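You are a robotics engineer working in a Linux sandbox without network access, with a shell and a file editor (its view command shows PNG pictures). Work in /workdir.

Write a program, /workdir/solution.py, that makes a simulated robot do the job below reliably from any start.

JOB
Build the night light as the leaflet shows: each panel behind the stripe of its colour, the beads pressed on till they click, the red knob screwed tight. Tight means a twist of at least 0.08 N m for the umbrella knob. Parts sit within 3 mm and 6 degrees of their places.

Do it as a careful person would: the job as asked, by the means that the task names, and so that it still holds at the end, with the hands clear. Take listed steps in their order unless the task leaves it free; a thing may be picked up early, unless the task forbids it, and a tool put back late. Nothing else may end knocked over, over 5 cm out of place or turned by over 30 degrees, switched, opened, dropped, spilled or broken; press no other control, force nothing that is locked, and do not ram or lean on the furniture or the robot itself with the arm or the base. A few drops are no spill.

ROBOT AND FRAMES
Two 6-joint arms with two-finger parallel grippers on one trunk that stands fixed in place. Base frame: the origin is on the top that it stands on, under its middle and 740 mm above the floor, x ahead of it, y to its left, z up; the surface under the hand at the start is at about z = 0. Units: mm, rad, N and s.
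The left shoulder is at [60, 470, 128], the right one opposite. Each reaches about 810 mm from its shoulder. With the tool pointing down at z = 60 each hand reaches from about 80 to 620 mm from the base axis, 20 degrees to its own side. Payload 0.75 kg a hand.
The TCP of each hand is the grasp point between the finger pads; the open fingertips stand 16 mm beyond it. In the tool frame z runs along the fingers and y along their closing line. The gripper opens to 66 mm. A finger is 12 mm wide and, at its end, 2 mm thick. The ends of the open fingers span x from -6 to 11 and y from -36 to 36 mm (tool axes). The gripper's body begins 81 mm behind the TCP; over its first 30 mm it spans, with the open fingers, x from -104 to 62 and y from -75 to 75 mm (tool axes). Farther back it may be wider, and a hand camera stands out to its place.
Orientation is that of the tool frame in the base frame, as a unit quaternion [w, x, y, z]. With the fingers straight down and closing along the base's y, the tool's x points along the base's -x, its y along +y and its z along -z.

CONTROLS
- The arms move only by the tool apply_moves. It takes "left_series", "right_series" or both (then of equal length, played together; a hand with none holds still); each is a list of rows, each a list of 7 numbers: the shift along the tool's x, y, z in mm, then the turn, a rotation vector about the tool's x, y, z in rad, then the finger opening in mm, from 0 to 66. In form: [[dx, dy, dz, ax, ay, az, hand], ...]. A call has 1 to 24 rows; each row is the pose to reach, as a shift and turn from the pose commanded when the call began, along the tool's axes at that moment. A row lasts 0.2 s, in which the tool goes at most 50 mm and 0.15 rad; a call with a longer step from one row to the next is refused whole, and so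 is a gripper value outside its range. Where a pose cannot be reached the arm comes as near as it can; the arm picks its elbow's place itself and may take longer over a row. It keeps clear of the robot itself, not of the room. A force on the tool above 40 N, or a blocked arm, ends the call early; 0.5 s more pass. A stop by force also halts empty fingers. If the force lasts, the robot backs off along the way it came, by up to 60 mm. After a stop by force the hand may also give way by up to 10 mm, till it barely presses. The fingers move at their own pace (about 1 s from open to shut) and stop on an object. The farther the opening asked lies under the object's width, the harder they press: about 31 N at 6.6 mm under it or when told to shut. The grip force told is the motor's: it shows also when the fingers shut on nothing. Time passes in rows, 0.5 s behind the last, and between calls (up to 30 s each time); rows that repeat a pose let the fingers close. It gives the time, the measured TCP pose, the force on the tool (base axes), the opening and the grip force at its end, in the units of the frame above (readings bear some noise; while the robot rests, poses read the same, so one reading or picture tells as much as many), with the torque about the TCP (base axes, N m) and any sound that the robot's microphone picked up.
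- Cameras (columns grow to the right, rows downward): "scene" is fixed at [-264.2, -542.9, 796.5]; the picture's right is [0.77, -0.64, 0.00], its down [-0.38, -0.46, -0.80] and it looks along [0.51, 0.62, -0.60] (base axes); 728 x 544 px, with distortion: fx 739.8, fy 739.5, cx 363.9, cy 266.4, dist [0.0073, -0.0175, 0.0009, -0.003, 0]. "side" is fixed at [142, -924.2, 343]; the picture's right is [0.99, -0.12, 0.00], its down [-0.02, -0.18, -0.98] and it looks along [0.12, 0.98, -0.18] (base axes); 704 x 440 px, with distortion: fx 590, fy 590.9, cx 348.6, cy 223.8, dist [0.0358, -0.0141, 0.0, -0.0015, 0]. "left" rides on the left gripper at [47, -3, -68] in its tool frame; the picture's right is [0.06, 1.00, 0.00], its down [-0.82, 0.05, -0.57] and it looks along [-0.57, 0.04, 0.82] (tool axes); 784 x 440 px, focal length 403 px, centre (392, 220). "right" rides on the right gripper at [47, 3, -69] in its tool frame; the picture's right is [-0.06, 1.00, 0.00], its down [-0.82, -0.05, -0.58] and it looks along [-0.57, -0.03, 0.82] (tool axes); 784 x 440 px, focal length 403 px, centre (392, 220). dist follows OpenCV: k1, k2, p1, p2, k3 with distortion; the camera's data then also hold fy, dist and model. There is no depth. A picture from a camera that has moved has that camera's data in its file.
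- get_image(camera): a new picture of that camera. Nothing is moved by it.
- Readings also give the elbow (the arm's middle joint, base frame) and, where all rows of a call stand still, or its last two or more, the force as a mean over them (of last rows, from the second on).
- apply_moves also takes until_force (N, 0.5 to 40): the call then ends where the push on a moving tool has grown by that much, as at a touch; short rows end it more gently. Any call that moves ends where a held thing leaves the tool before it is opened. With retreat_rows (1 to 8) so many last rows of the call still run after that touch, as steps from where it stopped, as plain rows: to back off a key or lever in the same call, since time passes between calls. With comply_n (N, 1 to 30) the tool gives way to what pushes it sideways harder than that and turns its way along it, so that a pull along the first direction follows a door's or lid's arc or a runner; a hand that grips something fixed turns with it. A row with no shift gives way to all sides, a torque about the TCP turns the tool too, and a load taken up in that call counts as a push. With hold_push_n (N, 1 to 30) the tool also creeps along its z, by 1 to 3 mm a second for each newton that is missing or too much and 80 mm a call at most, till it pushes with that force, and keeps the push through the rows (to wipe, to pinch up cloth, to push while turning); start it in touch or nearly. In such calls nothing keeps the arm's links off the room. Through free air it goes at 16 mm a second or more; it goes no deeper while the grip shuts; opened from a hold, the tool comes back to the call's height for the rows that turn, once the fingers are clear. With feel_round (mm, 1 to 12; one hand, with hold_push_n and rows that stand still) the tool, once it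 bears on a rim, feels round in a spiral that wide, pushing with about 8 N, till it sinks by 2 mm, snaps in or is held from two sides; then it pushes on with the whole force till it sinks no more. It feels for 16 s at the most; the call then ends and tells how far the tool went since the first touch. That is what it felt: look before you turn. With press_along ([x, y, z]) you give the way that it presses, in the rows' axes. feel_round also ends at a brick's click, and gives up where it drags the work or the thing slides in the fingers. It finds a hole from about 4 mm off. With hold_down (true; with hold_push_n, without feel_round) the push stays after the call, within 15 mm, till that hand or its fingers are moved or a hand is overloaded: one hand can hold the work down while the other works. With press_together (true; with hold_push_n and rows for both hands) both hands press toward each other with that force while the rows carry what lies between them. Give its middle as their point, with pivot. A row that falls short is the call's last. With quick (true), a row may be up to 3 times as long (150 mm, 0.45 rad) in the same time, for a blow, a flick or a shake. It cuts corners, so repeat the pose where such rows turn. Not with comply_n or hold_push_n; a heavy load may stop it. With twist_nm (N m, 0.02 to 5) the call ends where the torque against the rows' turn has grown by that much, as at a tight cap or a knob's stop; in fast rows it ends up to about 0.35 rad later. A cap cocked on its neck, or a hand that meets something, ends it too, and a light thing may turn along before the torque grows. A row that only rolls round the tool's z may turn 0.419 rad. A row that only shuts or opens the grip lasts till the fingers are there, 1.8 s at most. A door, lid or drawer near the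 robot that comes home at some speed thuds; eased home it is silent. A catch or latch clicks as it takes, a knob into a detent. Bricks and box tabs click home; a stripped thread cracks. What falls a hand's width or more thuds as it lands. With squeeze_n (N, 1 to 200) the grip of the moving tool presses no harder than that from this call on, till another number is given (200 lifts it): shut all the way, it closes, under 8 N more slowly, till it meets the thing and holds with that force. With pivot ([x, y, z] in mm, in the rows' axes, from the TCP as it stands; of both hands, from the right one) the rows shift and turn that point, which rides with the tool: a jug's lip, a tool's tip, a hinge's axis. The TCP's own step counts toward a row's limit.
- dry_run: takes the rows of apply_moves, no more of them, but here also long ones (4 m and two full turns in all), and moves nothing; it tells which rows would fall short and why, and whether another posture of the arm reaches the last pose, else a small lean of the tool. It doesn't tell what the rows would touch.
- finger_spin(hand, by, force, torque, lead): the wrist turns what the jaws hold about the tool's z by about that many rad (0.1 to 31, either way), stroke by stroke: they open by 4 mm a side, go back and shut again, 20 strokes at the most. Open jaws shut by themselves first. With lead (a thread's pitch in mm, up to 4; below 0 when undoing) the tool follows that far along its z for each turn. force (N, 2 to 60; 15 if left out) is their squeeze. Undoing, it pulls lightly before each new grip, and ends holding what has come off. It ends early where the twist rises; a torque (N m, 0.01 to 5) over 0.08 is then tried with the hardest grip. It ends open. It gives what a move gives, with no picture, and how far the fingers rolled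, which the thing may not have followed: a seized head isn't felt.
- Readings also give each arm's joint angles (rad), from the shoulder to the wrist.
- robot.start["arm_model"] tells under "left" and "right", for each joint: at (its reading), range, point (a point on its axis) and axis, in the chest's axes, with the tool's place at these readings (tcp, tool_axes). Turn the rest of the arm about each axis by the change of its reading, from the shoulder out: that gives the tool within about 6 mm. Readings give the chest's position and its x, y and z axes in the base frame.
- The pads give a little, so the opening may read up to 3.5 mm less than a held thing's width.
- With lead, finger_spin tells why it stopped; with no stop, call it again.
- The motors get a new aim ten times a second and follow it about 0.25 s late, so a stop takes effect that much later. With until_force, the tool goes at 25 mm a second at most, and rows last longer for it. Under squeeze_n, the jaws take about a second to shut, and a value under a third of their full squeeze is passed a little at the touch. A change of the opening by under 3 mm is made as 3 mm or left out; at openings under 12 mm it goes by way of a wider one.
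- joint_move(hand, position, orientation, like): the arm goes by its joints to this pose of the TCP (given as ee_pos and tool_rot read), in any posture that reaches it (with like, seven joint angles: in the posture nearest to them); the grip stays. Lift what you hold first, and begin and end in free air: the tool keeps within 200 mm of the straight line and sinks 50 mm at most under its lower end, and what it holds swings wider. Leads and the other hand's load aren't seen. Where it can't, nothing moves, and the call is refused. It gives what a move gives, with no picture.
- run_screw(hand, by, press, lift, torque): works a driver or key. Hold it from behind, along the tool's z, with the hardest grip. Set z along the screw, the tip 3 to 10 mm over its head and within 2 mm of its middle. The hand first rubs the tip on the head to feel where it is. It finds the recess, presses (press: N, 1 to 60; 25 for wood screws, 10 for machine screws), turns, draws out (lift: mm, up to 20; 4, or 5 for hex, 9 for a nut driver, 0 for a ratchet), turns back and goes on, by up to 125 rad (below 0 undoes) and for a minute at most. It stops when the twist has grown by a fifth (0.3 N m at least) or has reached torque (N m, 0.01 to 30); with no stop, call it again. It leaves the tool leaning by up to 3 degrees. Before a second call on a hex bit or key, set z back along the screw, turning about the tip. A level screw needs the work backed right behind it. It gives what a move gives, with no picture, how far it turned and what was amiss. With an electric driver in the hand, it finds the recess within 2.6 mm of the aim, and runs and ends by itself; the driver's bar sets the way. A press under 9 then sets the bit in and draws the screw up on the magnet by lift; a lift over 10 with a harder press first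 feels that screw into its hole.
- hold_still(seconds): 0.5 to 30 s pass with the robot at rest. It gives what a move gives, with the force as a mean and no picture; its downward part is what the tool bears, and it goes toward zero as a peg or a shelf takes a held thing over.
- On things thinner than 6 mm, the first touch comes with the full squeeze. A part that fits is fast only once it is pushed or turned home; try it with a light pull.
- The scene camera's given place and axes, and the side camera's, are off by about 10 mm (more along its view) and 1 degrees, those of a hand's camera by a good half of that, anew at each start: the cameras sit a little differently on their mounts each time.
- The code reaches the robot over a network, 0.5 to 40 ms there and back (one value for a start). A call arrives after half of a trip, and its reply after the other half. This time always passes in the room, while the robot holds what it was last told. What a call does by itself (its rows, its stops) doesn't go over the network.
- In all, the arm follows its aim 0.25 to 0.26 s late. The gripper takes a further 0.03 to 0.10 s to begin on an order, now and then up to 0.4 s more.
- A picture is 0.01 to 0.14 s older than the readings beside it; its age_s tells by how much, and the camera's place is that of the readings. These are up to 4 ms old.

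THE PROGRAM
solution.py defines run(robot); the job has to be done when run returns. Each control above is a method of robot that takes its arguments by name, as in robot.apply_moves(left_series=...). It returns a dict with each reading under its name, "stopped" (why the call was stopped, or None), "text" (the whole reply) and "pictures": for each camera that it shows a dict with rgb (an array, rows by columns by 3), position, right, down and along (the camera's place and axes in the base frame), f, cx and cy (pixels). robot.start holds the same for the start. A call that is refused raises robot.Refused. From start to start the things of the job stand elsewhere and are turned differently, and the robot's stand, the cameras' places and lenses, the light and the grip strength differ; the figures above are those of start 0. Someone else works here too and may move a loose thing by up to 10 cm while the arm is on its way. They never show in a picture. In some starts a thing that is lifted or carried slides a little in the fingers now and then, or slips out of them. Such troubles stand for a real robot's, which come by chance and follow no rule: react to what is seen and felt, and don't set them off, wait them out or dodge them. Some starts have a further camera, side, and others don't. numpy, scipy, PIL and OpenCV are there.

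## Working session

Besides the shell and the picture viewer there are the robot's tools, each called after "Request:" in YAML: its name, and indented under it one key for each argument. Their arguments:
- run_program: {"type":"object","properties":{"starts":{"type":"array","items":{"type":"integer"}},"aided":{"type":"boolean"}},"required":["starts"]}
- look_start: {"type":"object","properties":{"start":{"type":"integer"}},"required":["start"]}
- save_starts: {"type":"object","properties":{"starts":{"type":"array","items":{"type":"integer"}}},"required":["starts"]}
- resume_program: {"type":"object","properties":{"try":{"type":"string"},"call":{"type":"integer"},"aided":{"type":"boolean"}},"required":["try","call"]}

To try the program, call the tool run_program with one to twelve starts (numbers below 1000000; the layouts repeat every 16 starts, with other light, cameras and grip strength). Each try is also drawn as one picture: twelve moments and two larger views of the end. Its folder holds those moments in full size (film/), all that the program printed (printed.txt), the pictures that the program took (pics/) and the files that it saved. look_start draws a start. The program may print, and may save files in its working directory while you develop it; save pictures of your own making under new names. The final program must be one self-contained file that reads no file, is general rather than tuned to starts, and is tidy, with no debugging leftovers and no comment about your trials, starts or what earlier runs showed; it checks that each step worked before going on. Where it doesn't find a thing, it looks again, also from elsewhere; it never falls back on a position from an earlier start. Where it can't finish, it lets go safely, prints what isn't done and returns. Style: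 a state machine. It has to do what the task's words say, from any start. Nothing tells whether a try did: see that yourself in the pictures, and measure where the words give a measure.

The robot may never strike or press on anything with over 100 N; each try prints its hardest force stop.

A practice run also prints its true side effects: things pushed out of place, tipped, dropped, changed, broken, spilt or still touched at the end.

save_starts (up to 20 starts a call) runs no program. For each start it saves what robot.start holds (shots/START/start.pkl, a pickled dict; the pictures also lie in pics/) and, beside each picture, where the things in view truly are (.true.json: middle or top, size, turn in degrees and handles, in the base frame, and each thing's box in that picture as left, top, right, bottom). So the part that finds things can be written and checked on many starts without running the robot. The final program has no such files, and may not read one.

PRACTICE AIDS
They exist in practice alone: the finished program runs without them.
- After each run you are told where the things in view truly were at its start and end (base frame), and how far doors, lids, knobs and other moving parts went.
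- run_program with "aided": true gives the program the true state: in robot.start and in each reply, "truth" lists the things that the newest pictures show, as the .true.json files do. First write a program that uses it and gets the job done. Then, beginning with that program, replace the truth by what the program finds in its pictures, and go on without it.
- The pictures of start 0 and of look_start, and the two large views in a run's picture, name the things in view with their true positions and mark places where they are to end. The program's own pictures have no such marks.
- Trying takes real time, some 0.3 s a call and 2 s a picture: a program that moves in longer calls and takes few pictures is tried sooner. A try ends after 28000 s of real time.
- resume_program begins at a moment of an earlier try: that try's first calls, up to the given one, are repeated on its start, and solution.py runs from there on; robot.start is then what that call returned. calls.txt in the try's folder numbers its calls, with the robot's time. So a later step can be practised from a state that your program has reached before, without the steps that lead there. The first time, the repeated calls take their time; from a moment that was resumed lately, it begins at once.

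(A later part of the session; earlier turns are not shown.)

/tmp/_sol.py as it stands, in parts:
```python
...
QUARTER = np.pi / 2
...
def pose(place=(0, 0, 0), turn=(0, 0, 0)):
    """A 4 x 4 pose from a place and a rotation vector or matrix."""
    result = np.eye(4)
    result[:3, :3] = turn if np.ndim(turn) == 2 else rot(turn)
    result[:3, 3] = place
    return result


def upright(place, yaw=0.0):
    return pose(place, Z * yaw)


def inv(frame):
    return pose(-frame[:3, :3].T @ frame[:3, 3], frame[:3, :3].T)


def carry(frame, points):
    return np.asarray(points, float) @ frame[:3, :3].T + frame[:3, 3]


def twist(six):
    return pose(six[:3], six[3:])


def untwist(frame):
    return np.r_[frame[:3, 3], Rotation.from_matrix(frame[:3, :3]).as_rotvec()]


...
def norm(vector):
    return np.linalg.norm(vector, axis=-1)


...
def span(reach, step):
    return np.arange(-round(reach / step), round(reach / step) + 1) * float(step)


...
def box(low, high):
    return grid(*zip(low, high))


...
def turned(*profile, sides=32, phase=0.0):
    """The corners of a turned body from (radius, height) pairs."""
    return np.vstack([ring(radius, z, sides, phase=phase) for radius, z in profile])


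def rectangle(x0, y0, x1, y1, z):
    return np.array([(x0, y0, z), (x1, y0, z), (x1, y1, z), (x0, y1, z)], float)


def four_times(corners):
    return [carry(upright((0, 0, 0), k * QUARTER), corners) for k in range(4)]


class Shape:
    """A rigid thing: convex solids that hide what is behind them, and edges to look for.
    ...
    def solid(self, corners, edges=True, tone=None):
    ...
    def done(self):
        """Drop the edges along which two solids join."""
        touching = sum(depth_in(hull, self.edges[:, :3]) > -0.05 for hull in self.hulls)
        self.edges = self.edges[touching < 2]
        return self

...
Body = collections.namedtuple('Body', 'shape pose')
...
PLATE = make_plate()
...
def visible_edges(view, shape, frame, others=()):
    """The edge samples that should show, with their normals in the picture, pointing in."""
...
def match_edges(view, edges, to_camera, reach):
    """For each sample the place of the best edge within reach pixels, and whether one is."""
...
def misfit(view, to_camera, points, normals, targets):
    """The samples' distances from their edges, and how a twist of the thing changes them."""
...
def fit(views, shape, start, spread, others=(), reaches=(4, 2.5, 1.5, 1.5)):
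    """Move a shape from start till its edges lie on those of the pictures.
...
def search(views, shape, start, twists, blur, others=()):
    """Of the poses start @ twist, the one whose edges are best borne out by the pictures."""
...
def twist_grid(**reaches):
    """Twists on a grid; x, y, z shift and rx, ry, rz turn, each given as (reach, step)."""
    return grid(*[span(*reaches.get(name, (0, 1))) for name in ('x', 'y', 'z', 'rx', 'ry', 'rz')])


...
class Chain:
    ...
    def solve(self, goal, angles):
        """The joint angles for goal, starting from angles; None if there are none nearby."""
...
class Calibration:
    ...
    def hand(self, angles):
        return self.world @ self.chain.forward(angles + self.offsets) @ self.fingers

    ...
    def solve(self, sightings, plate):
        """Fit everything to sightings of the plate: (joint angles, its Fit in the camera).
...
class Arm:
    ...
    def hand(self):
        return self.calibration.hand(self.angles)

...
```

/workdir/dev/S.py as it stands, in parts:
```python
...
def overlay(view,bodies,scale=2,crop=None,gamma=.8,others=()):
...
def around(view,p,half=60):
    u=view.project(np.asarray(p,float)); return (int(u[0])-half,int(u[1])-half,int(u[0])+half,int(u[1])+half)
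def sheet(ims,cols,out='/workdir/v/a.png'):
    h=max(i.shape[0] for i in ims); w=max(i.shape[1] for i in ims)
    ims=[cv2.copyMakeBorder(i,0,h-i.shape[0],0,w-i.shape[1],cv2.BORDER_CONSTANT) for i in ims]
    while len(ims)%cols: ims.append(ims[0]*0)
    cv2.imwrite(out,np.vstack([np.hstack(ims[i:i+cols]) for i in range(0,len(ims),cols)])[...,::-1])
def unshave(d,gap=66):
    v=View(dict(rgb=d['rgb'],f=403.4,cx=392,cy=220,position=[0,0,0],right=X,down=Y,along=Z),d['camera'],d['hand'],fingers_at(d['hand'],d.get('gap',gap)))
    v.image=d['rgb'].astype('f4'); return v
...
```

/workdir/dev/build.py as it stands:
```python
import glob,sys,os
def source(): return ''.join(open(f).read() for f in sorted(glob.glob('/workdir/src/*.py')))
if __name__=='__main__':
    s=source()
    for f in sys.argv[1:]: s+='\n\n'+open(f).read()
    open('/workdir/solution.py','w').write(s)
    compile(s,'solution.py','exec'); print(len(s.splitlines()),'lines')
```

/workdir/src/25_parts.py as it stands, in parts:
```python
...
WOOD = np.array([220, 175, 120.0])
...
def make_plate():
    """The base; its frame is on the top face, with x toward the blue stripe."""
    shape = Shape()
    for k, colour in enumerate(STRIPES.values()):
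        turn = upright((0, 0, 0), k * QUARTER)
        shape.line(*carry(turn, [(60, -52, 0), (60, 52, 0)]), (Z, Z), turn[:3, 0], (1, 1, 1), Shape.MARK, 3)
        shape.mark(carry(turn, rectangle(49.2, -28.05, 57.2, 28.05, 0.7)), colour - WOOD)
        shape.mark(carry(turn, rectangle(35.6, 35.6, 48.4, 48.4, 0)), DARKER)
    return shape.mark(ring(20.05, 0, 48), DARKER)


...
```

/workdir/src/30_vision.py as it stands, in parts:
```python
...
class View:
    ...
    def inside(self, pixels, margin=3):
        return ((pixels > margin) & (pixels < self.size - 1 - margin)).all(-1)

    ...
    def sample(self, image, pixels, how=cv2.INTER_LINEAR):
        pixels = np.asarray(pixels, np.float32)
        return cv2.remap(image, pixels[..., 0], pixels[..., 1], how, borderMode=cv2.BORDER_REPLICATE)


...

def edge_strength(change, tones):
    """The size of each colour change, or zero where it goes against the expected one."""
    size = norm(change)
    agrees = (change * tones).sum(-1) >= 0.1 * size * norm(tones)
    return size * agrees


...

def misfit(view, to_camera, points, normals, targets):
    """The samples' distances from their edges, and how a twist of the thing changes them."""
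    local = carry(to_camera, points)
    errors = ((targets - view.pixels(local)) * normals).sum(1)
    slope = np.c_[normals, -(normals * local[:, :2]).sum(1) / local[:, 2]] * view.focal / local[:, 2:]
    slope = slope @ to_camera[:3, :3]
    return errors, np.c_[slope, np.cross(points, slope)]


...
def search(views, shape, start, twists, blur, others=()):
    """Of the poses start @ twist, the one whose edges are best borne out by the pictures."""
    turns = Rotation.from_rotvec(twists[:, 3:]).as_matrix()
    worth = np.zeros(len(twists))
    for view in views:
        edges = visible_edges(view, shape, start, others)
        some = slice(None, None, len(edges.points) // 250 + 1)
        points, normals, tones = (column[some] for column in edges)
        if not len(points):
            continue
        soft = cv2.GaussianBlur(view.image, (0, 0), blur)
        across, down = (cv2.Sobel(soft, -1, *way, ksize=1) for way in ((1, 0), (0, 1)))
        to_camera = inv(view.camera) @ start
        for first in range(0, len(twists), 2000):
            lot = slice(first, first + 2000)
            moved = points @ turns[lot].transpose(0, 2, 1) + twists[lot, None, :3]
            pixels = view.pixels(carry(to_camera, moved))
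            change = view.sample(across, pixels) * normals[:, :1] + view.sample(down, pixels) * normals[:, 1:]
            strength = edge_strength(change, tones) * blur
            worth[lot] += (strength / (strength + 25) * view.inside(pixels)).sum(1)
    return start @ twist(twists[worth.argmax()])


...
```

View /workdir/v/a.png

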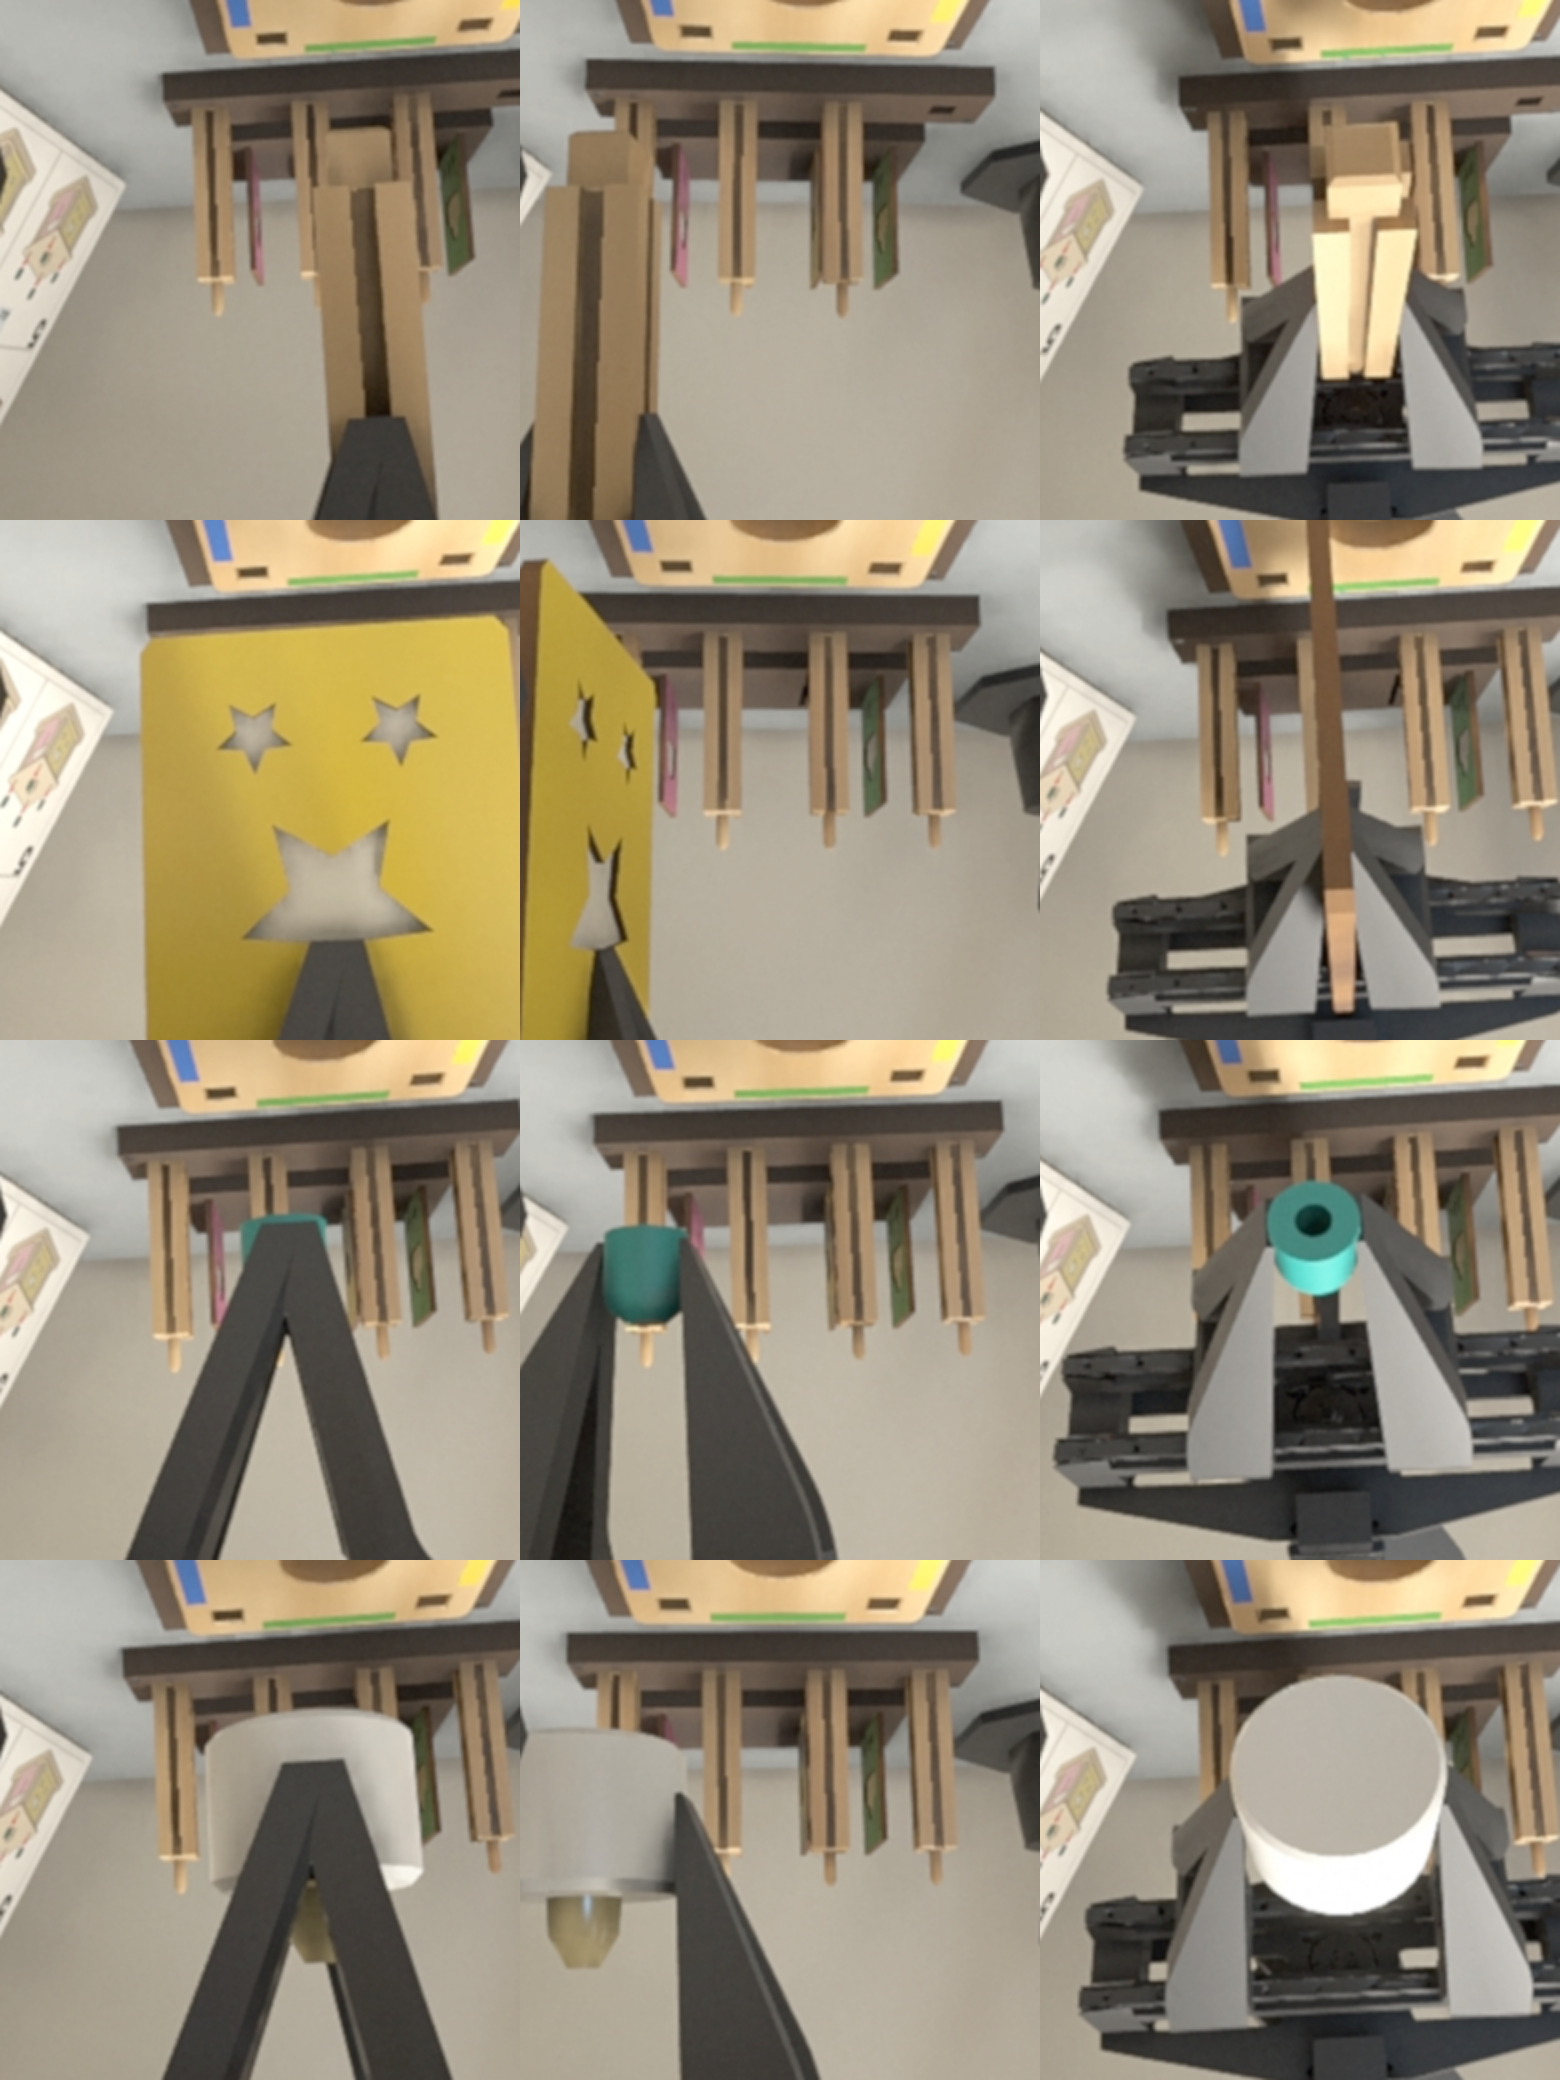

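View /workdir/v/b.png

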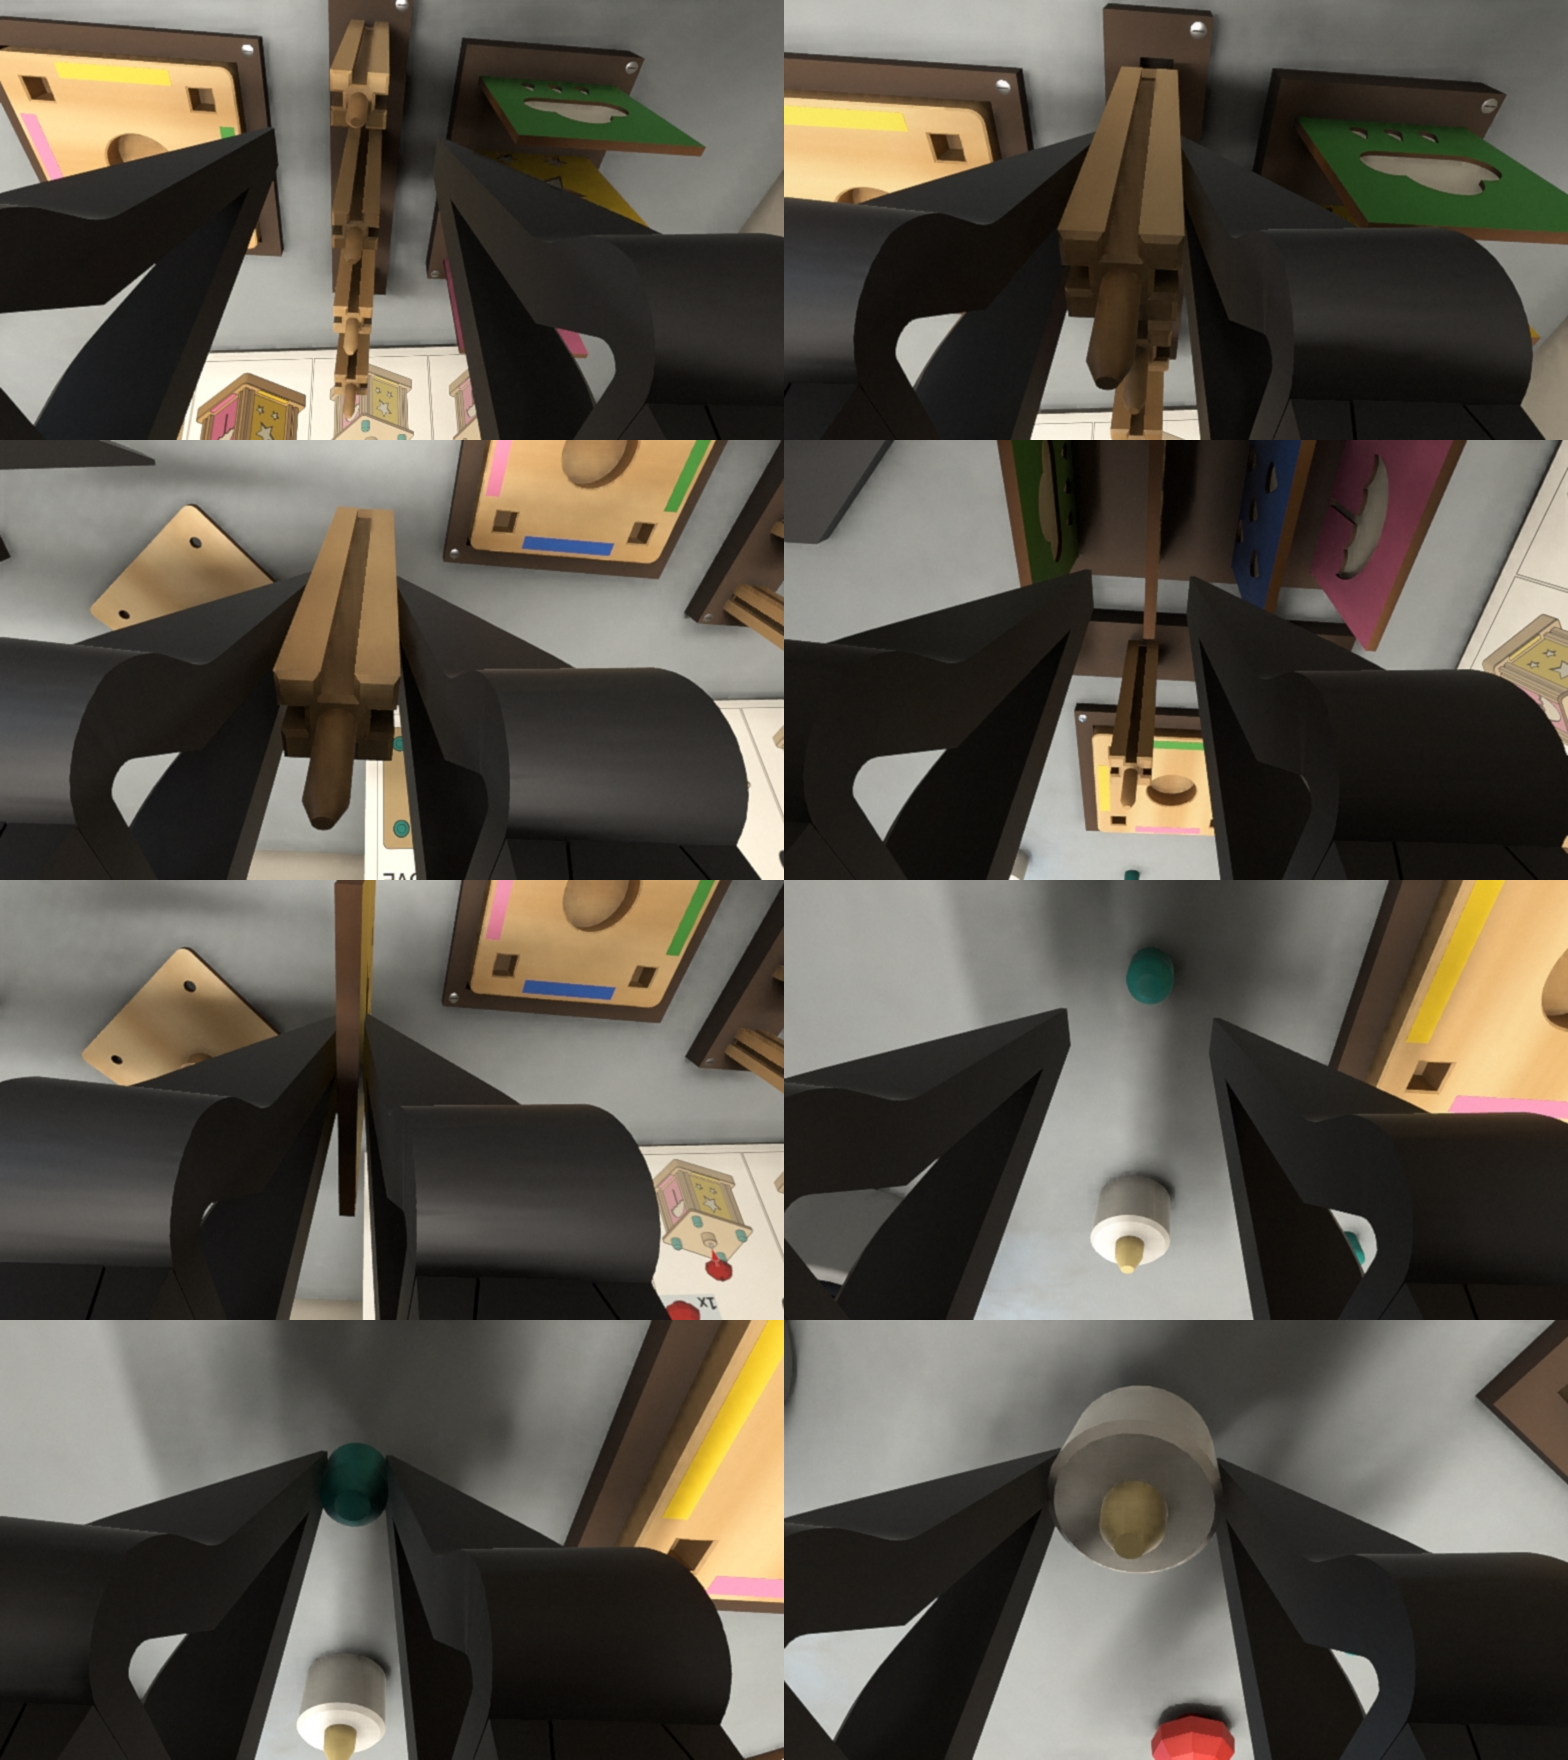

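```bash
cd /workdir/dev; cat >> S.py <<'E'
from scipy.spatial import cKDTree
def parfit(make,p,groups,free=None,iters=4):
    """groups: list of [views,pose,spread,others]; fits shape params and poses"""
    p=dict(p); free=free or list(p)
    for it in range(iters):
        sh=make(**p); alts=[make(**{**p,k:p[k]+.05}) for k in free]; n=len(free); H=np.eye(n)*1.; g=np.zeros(n); tot=[]
        for G in groups:
            f=fit(G[0],sh,G[1],G[2],G[3],reaches=(4,2.5,2) if it<2 else (2,1.5)); G[1]=f.pose; A=[];r=[]
            for v in G[0]:
                e=visible_edges(v,sh,f.pose,G[3])
                if not len(e.points): continue
                tc=inv(v.camera)@f.pose; tg,hit=match_edges(v,e,tc,4 if it<2 else 2); P,N,tg=e.points[hit],e.normals[hit],tg[hit]
                if not len(P): continue
                err,Jp=misfit(v,tc,P,N,tg); D=sh.edges[cKDTree(sh.edges[:,:3]).query(P)[1],3:6]; cols=[]
                for a in alts:
                    key=lambda P,D:np.c_[P,3*np.abs(D)]
                    d=a.edges[cKDTree(key(a.edges[:,:3],a.edges[:,3:6])).query(key(P,D))[1],:3]-P; d-=D*(d*D).sum(1)[:,None]; d[norm(d)>.2]=0
                    cols.append((Jp[:,:3]*d).sum(1)/.05)
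                A.append(np.c_[np.array(cols).T,Jp]); r.append(err)
            A=np.vstack(A); r=np.concatenate(r); w=1/(1+(r/(1.5 if it<2 else .7))**2)**2; M=A.T@(A*w[:,None]); b=A.T@(w*r); Pi=np.linalg.inv(M[n:,n:]+np.diag(1/np.maximum(G[2],1e-6)**2))
            H+=M[:n,:n]-M[:n,n:]@Pi@M[n:,:n]; g+=b[:n]-M[:n,n:]@Pi@b[n:]; tot.append(round(f.share,2))
        x=np.linalg.solve(H,g)
        for k,d in zip(free,x): p[k]+=d
    sd=np.sqrt(np.diag(np.linalg.inv(H))); print({k:f'{p[k]:.2f}+-{s:.2f}' for k,s in zip(free,sd)},tot); return p
E
cat > t8.py <<'E'
from S import *
plate,mount,LOG=pickle.load(open('../runs/009_start0/log.pkl','rb')); W=plate@inv(upright((300,185,18))); V=[unshave(d) for t,d in LOG]
def post(h=9.,g=2.5,c=4.,H=90.,ch=1.5,ct=1.5,r=3.,r1=1.4,z1=103.,z2=107.):
    s=Shape((1,.2,-.8))
    for k in four_times(np.vstack([box((g,g,0),(h,h,H-ct)),rectangle(g+ch,g+ch,h-ch,h-ch,H)])): s.solid(k)
    s.solid(box((-c,-c,0),(c,c,H-ct))); s.solid(turned((r,H-ct),(r,z1),(r1,z2))); s.solid(np.vstack([box((-6,-6,-11),(6,6,0)),rectangle(-5,-5,5,5,-12)]))
    return s.done()
P=[W@upright((x,315,16)) for x in(222,274,326,378)]; sh=post(); rack=Body(Shape().solid(box((200,298,0),(400,332,15.5)),False),W)
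groups=[]
for i in range(3):
    oth=[Body(sh,p) for j,p in enumerate(P) if j!=i]+[rack]
    groups.append([V[10:14]+[V[18]],P[i],np.r_[1,1,0,.02,.02,.05],oth])
h=inv(LOG[20][1]['hand'])@P[0]
groups.append([[V[22]],V[22].hand@h,np.r_[3,3,3,.05,.05,.05],[]]); groups[-1][1]=search([V[22]],sh,groups[-1][1],twist_grid(x=(2,.5),y=(1,.5),z=(2,1)),1.5)
p=parfit(post,dict(h=9.,g=2.5,c=4.,H=90.,ch=1.5,ct=1.5,r=3.,r1=1.4,z1=103.,z2=107.),groups,iters=6); sh=post(**p)
for G in groups: print(untwist(inv(W)@G[1])*[1,1,1,57,57,57])
ims=[overlay(V[22],[(sh,groups[3][1])],2,(220,40,480,420))]+[overlay(V[k],[(sh,groups[1][1])],4,around(V[k],carry(groups[1][1],(0,0,92)),65)) for k in(10,11)]
sheet(ims,3)
E
python3 t8.py
```

```text
{'h': '9.06+-0.01', 'g': '2.33+-0.02', 'c': '4.30+-0.12', 'H': '90.29+-0.48', 'ch': '0.89+-0.47', 'ct': '1.15+-0.48', 'r': '3.04+-0.03', 'r1': '1.39+-0.02', 'z1': '104.18+-0.17', 'z2': '107.36+-0.06'} [np.float64(0.66), np.float64(0.77), np.float64(0.82), np.float64(0.7)]
[221.94 315.11  16.    -0.03  -0.07  -0.42]
[274.16 315.17  16.     0.01  -0.11  -0.07]
[326.05 315.27  16.     0.07   0.04   0.06]
[320.61  64.32 128.63  -0.24  -0.35   1.38]
```

View /workdir/v/a.png

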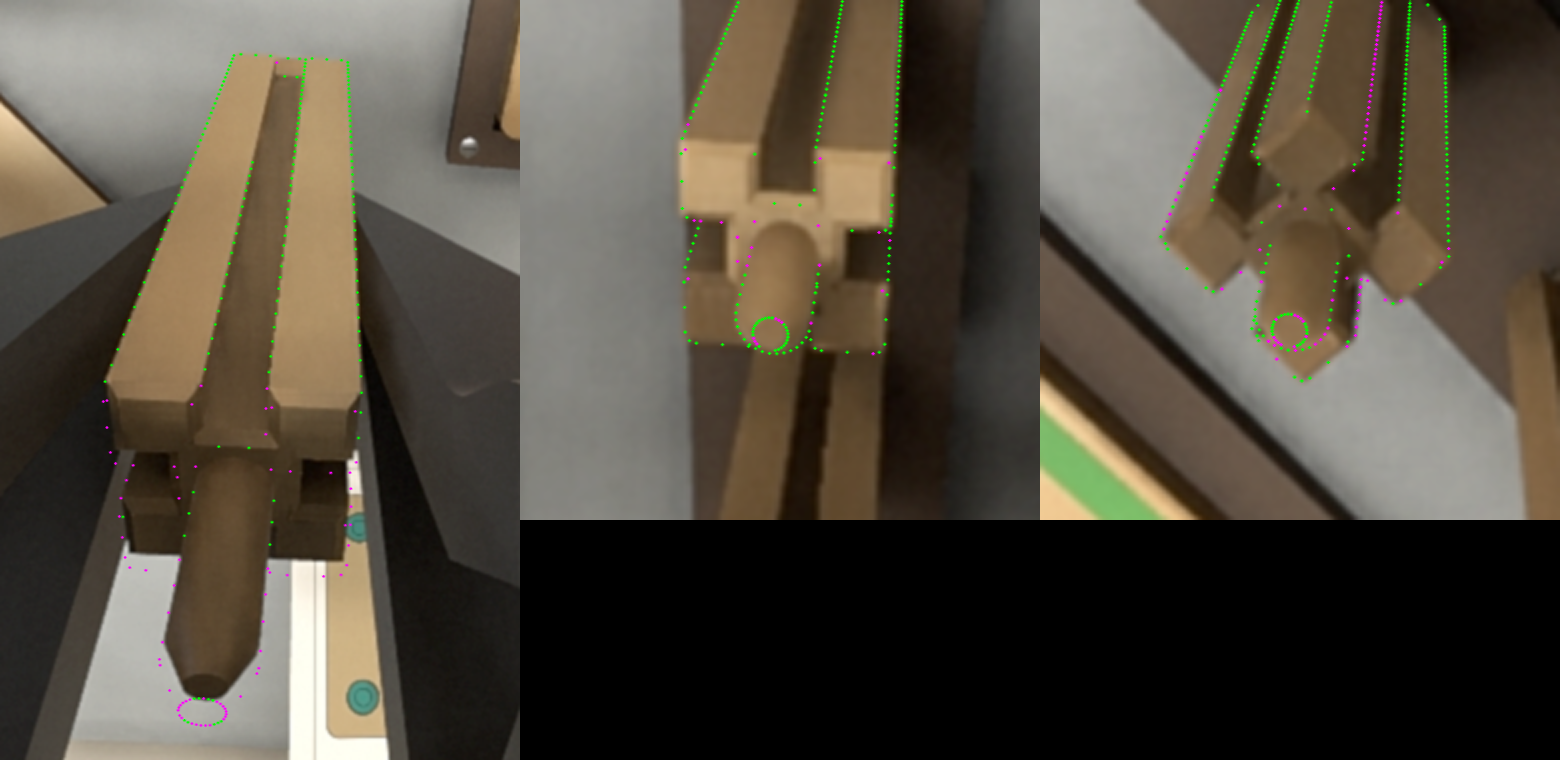

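```bash
cd /workdir/dev; cat > t8b.py <<'E'
exec(open('t8.py').read().split("P=[W@")[0])
sh=post(h=9.03,g=2.33,c=4.3,H=90.2,ch=.9,ct=1.1,r=3.02,r1=1.4,z1=104,z2=107.2); P0=W@upright((222,315,16)); h=inv(V[20].hand)@P0; ims=[]
for k in(19,20,21,22):
    p=P0 if k<21 else V[k].hand@h
    p1=search([V[k]],sh,p@pose((0,0,50)),np.zeros((1,6)),1.5)@pose((0,0,-50))
    f=fit([V[k]],sh,p1,np.r_[2,2,2,.03,.03,.03],reaches=(16,12,8,4,2.5,1.5,1.5))
    print(k,f.share,untwist(inv(p)@f.pose)*[1,1,1,57,57,57],np.sqrt(np.diag(np.linalg.inv(f.information)))*[1,1,1,57,57,57]); ims.append(overlay(V[k],[(sh,f.pose)],2,(250,30,430,420),.6))
sheet(ims,4)
E
python3 t8b.py
```

```text
19 0.7647058823529411 [-0.34  0.    0.91 -0.04 -0.16 -0.15] [0.08 0.06 0.09 0.03 0.08 0.23]
20 0.8062015503875969 [-0.41  0.14  0.72  0.05 -0.23  0.1 ] [0.08 0.06 0.08 0.03 0.08 0.21]
21 0.7898832684824902 [-0.15  0.09  0.65 -0.01 -0.52  0.04] [0.08 0.05 0.08 0.03 0.08 0.2 ]
22 0.7704280155642024 [-0.03  0.08  0.68 -0.01 -0.59  0.07] [0.07 0.06 0.08 0.03 0.07 0.24]
```

View /workdir/v/a.png

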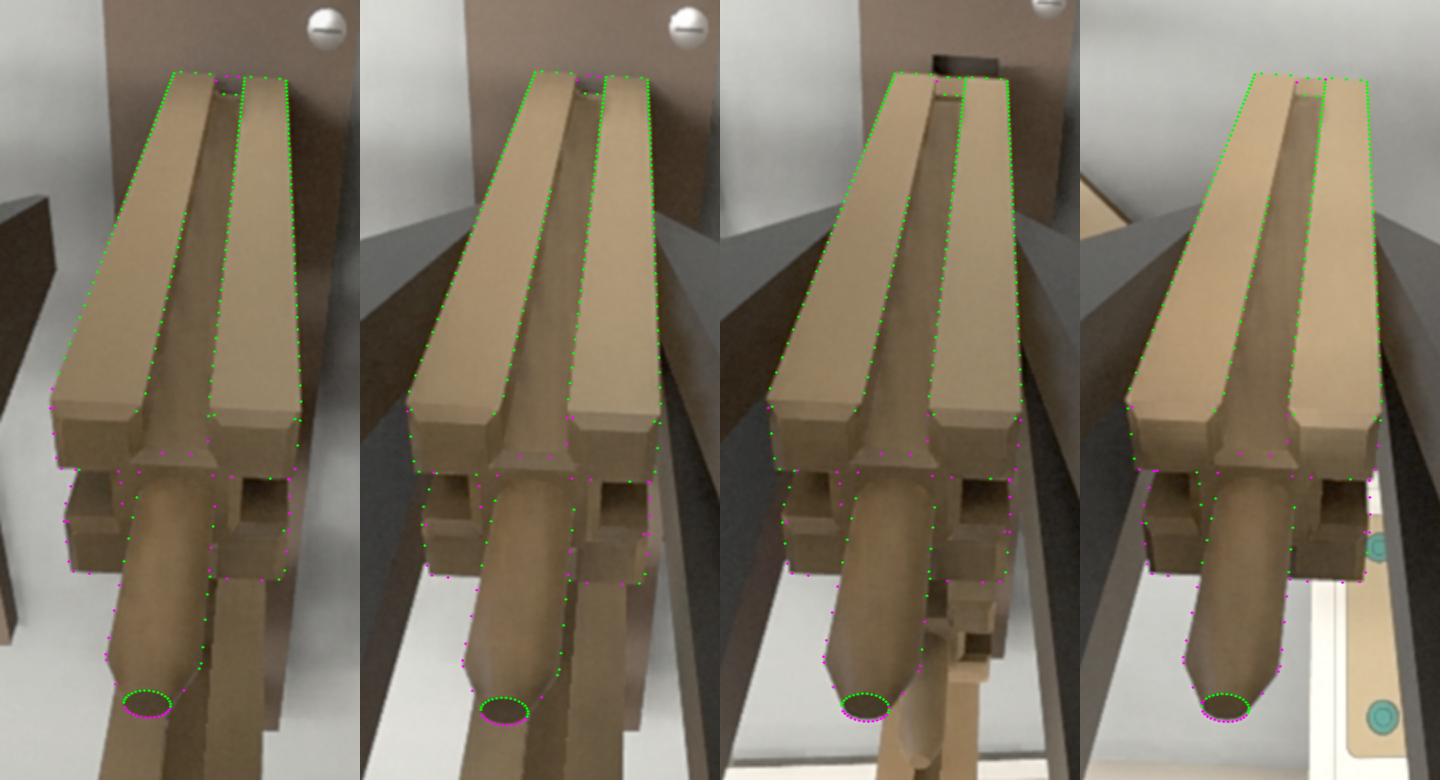

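```bash
cd /workdir; python3 - <<'E'
s=open('src/30_vision.py').read()
a=s.index('def edge_strength'); b=s.index('def misfit')
s=s[:a]+'''def contrast(outer, inner, tones):
    """How strong each edge is for its brightness; zero where the colour changes the wrong way."""
    change = np.log((np.maximum(inner, 0) + 20) / (np.maximum(outer, 0) + 20))
    return norm(change) * ((change * tones).sum(-1) > -0.025)


def match_edges(view, edges, to_camera, reach):
    """For each sample the place of the best edge within reach pixels, and whether one is."""
    pixels = view.pixels(carry(to_camera, edges.points))
    steps = span(reach + 1.5, 0.5)
    line = pixels[:, None] + steps[:, None] * edges.normals[:, None]
    along = (edges.normals[:, ::-1] * [-1, 1])[:, None]
    colours = sum(view.sample(view.image, line + k * along, cv2.INTER_CUBIC) for k in (-1, 0, 1)) / 3
    strength = norm(colours[:, 4:] - colours[:, :-4])
    before, peak, after = strength[:, :-2], strength[:, 1:-1], strength[:, 2:]
    steps = steps[3:-3]
    clear = contrast(colours[:, 1:-5], colours[:, 5:-1], edges.tones[:, None])
    clear *= (peak >= after) & (peak > before) & (peak > 5) & (clear > 0.05)
    worth = np.sqrt(clear) * np.exp(-0.75 * (steps / reach) ** 2)
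    best = np.arange(len(worth)), worth.argmax(1)
    bend = before[best] - 2 * peak[best] + after[best] - 1e-9
    offset = steps[best[1]] + 0.5 * np.clip(0.5 * (before[best] - after[best]) / bend, -1, 1)
    return pixels + offset[:, None] * edges.normals, worth[best] > 0


'''+s[b:]
a=s.index("        soft = cv2.GaussianBlur(view.image, (0, 0), blur)"); b=s.index("    return start @ twist(twists[worth")
s=s[:a]+'''        soft = np.log(cv2.GaussianBlur(view.image, (0, 0), blur) + 20)
        to_camera = inv(view.camera) @ start
        for first in range(0, len(twists), 2000):
            lot = slice(first, first + 2000)
            moved = points @ turns[lot].transpose(0, 2, 1) + twists[lot, None, :3]
            pixels = view.pixels(carry(to_camera, moved)).astype(np.float32)
            step = (normals * blur).astype(np.float32)
            change = view.sample(soft, pixels + step) - view.sample(soft, pixels - step)
            strength = np.sqrt(np.einsum('ijk,ijk->ij', change, change))
            strength *= (np.einsum('ijk,jk->ij', change, tones) > -0.025) & view.inside(pixels)
            worth[lot] += (strength / (strength + 0.25)).sum(1)
'''+s[b:]
open('src/30_vision.py','w').write(s)
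s=open('src/25_parts.py').read()
s=s.replace("colour - WOOD","np.log(colour / WOOD)")
open('src/25_parts.py','w').write(s)
E
cd dev; sed -i 's/(1,.2,-.8)/(1,0.1,-1.1)/' t8.py; cat > t8b.py <<'E'
exec(open('t8.py').read().split("P=[W@")[0])
p=dict(h=9.03,g=2.33,c=4.3,H=90.2,ch=.9,ct=1.1,r=3.02,r1=1.4,z1=104,z2=107.2); sh=post(**p)
P=[W@upright((x,315,16)) for x in(222,274,326,378)];rack=Body(Shape().solid(box((200,298,0),(400,332,15.5)),False),W); h=inv(V[20].hand)@P[0]
groups=[]
for i in range(3):
    oth=[Body(sh,q) for j,q in enumerate(P) if j!=i]+[rack]
    groups.append([V[10:14]+[V[18]],P[i],np.r_[1,1,1,.02,.02,.05],oth])
for k in(19,20,21,22):
    q=P[0] if k<21 else V[k].hand@h
    groups.append([[V[k]],fit([V[k]],sh,q,np.r_[2,2,2,.03,.03,.03],reaches=(16,12,8,4,2.5,1.5,1.5)).pose,np.r_[2,2,2,.03,.03,.03],[]])
p=parfit(post,p,groups,iters=6); sh=post(**p)
for G in groups[:5]: print(untwist(inv(W)@G[1])*[1,1,1,57,57,57])
def panel(w=36.5,t=2.,H=89.,ch=3.):
    return Shape().solid(np.vstack([box((-w,-t,ch),(w,t,H)),rectangle(-w+ch,-t,w-ch,t,0)]))
Q=[W@upright((x,410,3),QUARTER) for x in(237,279,321,363)]; pa=panel(); rack2=Body(Shape().solid(box((215,362,0),(385,458,12)),False),W)
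groups=[[V[14:18]+[V[26]],Q[i],np.r_[1,1,0,.02,.02,.05],[Body(pa,q) for j,q in enumerate(Q) if j!=i]+[rack2]+[Body(sh,q) for q in P]] for i in range(4)]
p=parfit(panel,dict(w=36.5,t=2.,H=89.,ch=3.),groups,['w','t','H']); pa=panel(**p)
for G in groups: print(untwist(inv(W)@G[1])*[1,1,1,57,57,57])
ims=[overlay(V[15],[(pa,G[1]) for G in groups],1,gamma=.6)]
def bead(r=8.,z1=12.,r1=7.,z2=15.,r2=4.,H=17.):
    return Shape((-1,.5,.5)).solid(turned((r,0),(r,z1),(r1,z2),(r2,H)))
groups=[[[V[k] for k in(34,35,4,5,6,7)],W@upright((152,171,0)),np.r_[2,2,0,0,0,0],[]]]
p=parfit(bead,dict(r=8.,z1=12.,r1=7.,z2=15.,r2=4.,H=17.),groups); print(untwist(inv(W)@groups[0][1]))
ims.append(np.hstack([overlay(V[k],[(bead(**p),groups[0][1])],4,around(V[k],carry(groups[0][1],(0,0,9)),48),.5) for k in(34,35)]))
def light(r=19.,c=1.5,H=28.,f0=5.5,f1=6.,z1=34.,f2=3.,z2=41.):
    return Shape().solid(turned((r-c,0),(r,c),(r,H-c),(r-c,H))).solid(turned((f0,H),(f1,z1),(f2,z2)),tone=(.6,.4,-1)).done()
groups=[[[V[k] for k in(34,37,42,43)],W@upright((147,48,0)),np.r_[2,2,0,0,0,0],[]]]
p=parfit(light,dict(r=19.,c=1.5,H=28.,f0=5.5,f1=6.,z1=34.,f2=3.,z2=41.),groups,iters=8); print(untwist(inv(W)@groups[0][1]))
ims.append(np.hstack([overlay(V[k],[(light(**p),groups[0][1])],3,around(V[k],carry(groups[0][1],(0,0,20)),65),.8) for k in(34,42)]))
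ims.append(overlay(V[43],[(light(**p),groups[0][1])],2,(200,50,590,270),.8))
sheet(ims,2)
E
python3 t8b.py
```

```text
{'h': '9.02+-0.01', 'g': '2.38+-0.02', 'c': '4.79+-0.08', 'H': '89.17+-0.25', 'ch': '0.06+-0.02', 'ct': '0.45+-0.12', 'r': '2.97+-0.02', 'r1': '1.36+-0.01', 'z1': '103.88+-0.27', 'z2': '107.01+-0.25'} [np.float64(0.71), np.float64(0.7), np.float64(0.71), np.float64(0.6), np.float64(0.58), np.float64(0.58), np.float64(0.68)]
[221.98 315.07  16.12  -0.04  -0.12   0.03]
[274.14 315.15  16.09  -0.03  -0.08  -0.02]
[326.07 315.29  16.23   0.06   0.01   0.18]
[221.65 314.98  17.14  -0.05  -0.21  -0.2 ]
[221.59 315.09  16.86   0.03  -0.22  -0.03]
{'w': '36.42+-0.03', 't': '2.07+-0.01', 'H': '89.10+-0.06'} [np.float64(0.96), np.float64(0.85), np.float64(0.9), np.float64(0.89)]
[237.3  411.13   3.01   0.25  -0.93  89.42]
[278.7  409.98   3.    -0.     0.13  89.44]
[320.9  410.14   3.     0.06   0.05  89.52]
[362.65 410.08   3.     0.31   0.19  89.62]
{'r': '7.94+-0.05', 'z1': '12.38+-0.62', 'r1': '7.64+-0.20', 'z2': '13.96+-0.44', 'r2': '4.00+-1.00', 'H': '17.00+-1.00'} [np.float64(0.9)]
[151.86 170.69   0.     0.    -0.     0.  ]
{'r': '18.98+-0.04', 'c': '2.18+-0.19', 'H': '29.40+-0.22', 'f0': '6.64+-0.17', 'f1': '6.36+-0.14', 'z1': '33.87+-0.55', 'f2': '3.00+-0.04', 'z2': '42.03+-0.10'} [np.float64(0.79)]
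[146.87  48.77   0.     0.    -0.     0.  ]
```

View /workdir/v/a.png

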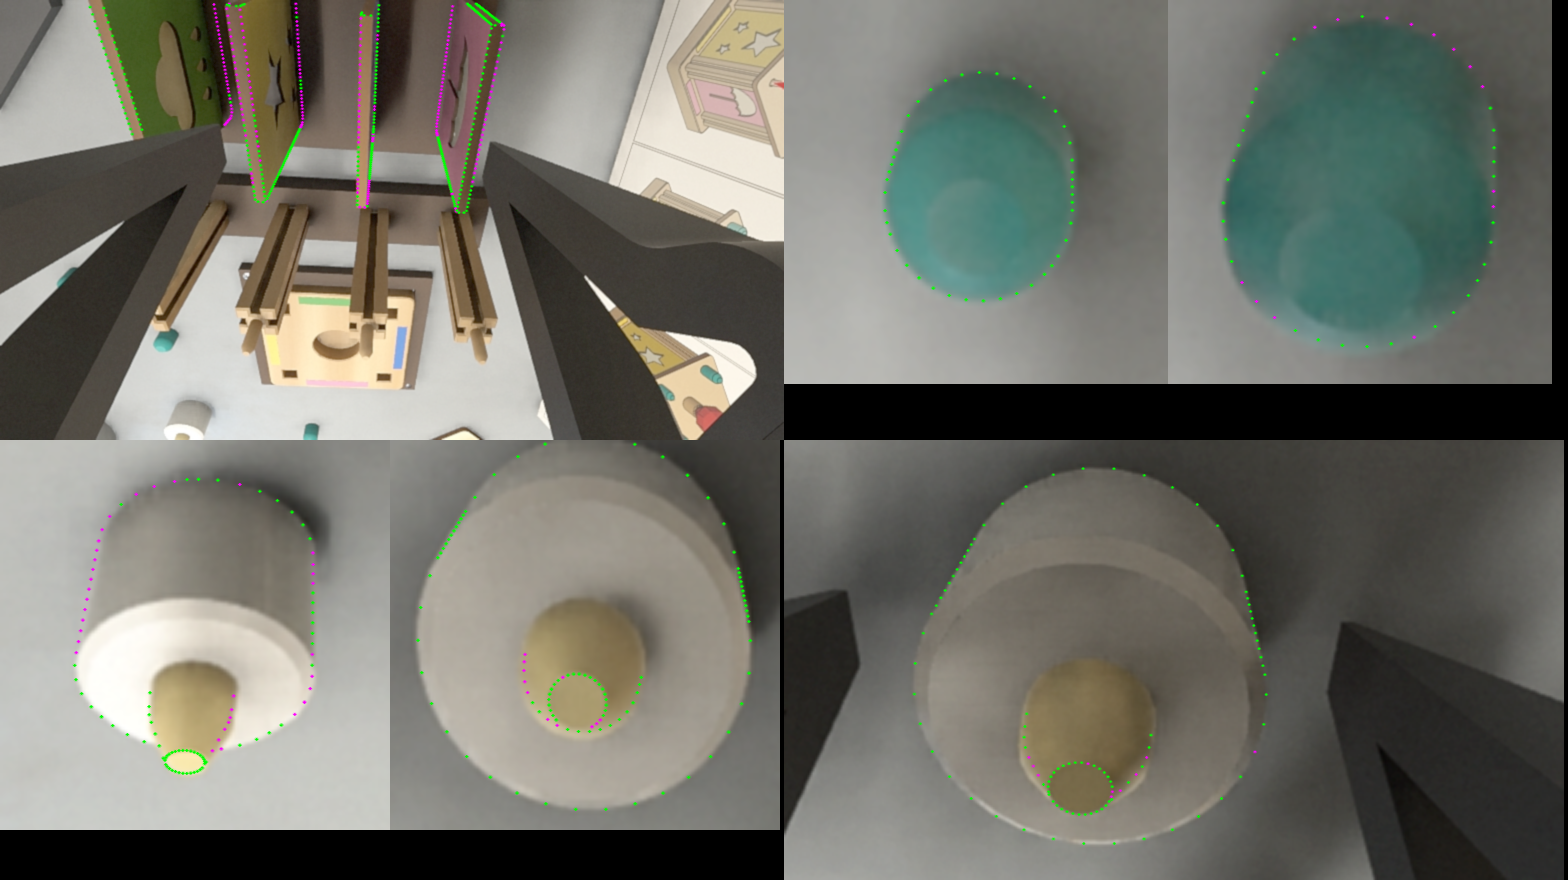

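```bash
cd /workdir/dev; cat > t9.py <<'E'
from S import *
plate,mount,LOG=pickle.load(open('../runs/009_start0/log.pkl','rb')); W=plate@inv(upright((300,185,18))); V=[unshave(d) for t,d in LOG]
for k,v in enumerate(V):
    if 'side' in LOG[k][0]: continue
    e=visible_edges(v,PLATE,plate)
    if len(e.points)<60: continue
    f=fit([v],PLATE,plate,np.r_[3,3,3,.0003,.0003,.003],reaches=(6,3,2,1.5))
    print(k,LOG[k][0],v.hand[:3,3].round(),f.count,round(f.share,2),untwist(inv(plate)@f.pose)[[0,1,2,5]]*[1,1,1,57],np.sqrt(np.diag(np.linalg.inv(f.information)))[:3])
E
python3 t9.py
```

```text
0 tour [297. 327. 250.] 540 0.98 [ 0.08  0.03 -0.45  0.01] [0.05 0.14 0.23]
1 tour [310. 123. 140.] 411 0.98 [-0.09  0.01  0.01  0.  ] [0.05 0.06 0.11]
2 tour [303. 276. 182.] 507 0.99 [-0.07  0.04 -0.09 -0.06] [0.04 0.08 0.14]
3 tour [303. 355. 197.] 540 0.85 [ 0.2  -0.37 -0.31  0.02] [0.05 0.18 0.18]
4 tour [229. 339. 195.] 540 0.92 [0.1  0.06 0.01 0.03] [0.1  0.18 0.19]
5 tour [280. 263. 189.] 528 1.0 [-0.02  0.06  0.34  0.02] [0.05 0.07 0.14]
6 tour [151. 107. 194.] 540 1.0 [-0.11 -0.    0.17  0.03] [0.18 0.1  0.18]
7 tour [250.  72. 157.] 538 0.99 [-0.02  0.01  0.08 -0.01] [0.08 0.11 0.13]
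8 tour [136. 178. 200.] 540 1.0 [ 0.04  0.02  0.08 -0.03] [0.18 0.04 0.17]
9 tour [292. 127. 155.] 496 0.99 [-0.14 -0.14 -0.04  0.02] [0.04 0.05 0.11]
10 posts [279. 318. 165.] 262 0.94 [-0.36  0.    0.1  -0.03] [0.09 0.11 0.17]
11 posts [283. 319. 167.] 387 0.98 [-0.01  0.36  0.1  -0.01] [0.09 0.14 0.19]
12 posts [286. 318. 167.] 534 0.98 [ 0.07 -0.19 -0.22 -0.01] [0.04 0.12 0.15]
13 posts [287. 314. 168.] 339 1.0 [ 0.15 -0.06 -0.18 -0.01] [0.04 0.1  0.16]
14 panels [336. 413. 154.] 179 0.9 [1.03 1.28 1.13 0.01] [0.49 0.9  0.86]
15 panels [329. 419. 156.] 540 0.79 [-0.26 -0.4   0.09  0.02] [0.05 0.25 0.19]
16 panels [323. 417. 156.] 136 0.57 [-0.32  0.27  0.14 -0.02] [0.35 1.3  1.1 ]
17 panels [318. 413. 154.] 70 0.67 [-0.06 -0.23  0.08  0.02] [0.55 1.22 1.44]
18 post_pre [235. 316. 154.] 162 0.95 [-0.41  0.73  0.63  0.02] [0.14 0.23 0.41]
22 post_in [333.  64. 184.] 282 0.99 [-0.29  0.12  0.26  0.04] [0.08 0.13 0.22]
26 panel_pre [285. 405. 141.] 360 0.82 [-0.03 -0.07  0.18  0.03] [0.08 0.42 0.32]
27 panel_at [287. 406.  81.] 195 0.42 [-0.47 -1.15 -0.2  -0.04] [0.14 0.73 0.46]
28 panel_grip [287. 406.  79.] 81 0.21 [0.28 1.74 1.17 0.  ] [0.32 1.81 1.1 ]
29 panel_lift [288. 406. 105.] 155 0.21 [ 0.45  1.24  1.18 -0.03] [0.2  1.2  0.75]
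30 panel_in [333.  64. 178.] 285 1.0 [-0.49  0.23 -0.48  0.  ] [0.08 0.13 0.22]
34 bead_pre [160. 167.  69.] 61 0.79 [0.43 0.22 0.08 0.04] [0.4  0.2  0.55]
38 bead_in [330.  61. 137.] 183 0.91 [-0.23  0.27  0.01  0.03] [0.1  0.11 0.16]
46 light_in [330.  60. 142.] 210 0.94 [-0.42  0.33 -0.01  0.02] [0.09 0.12 0.17]
```

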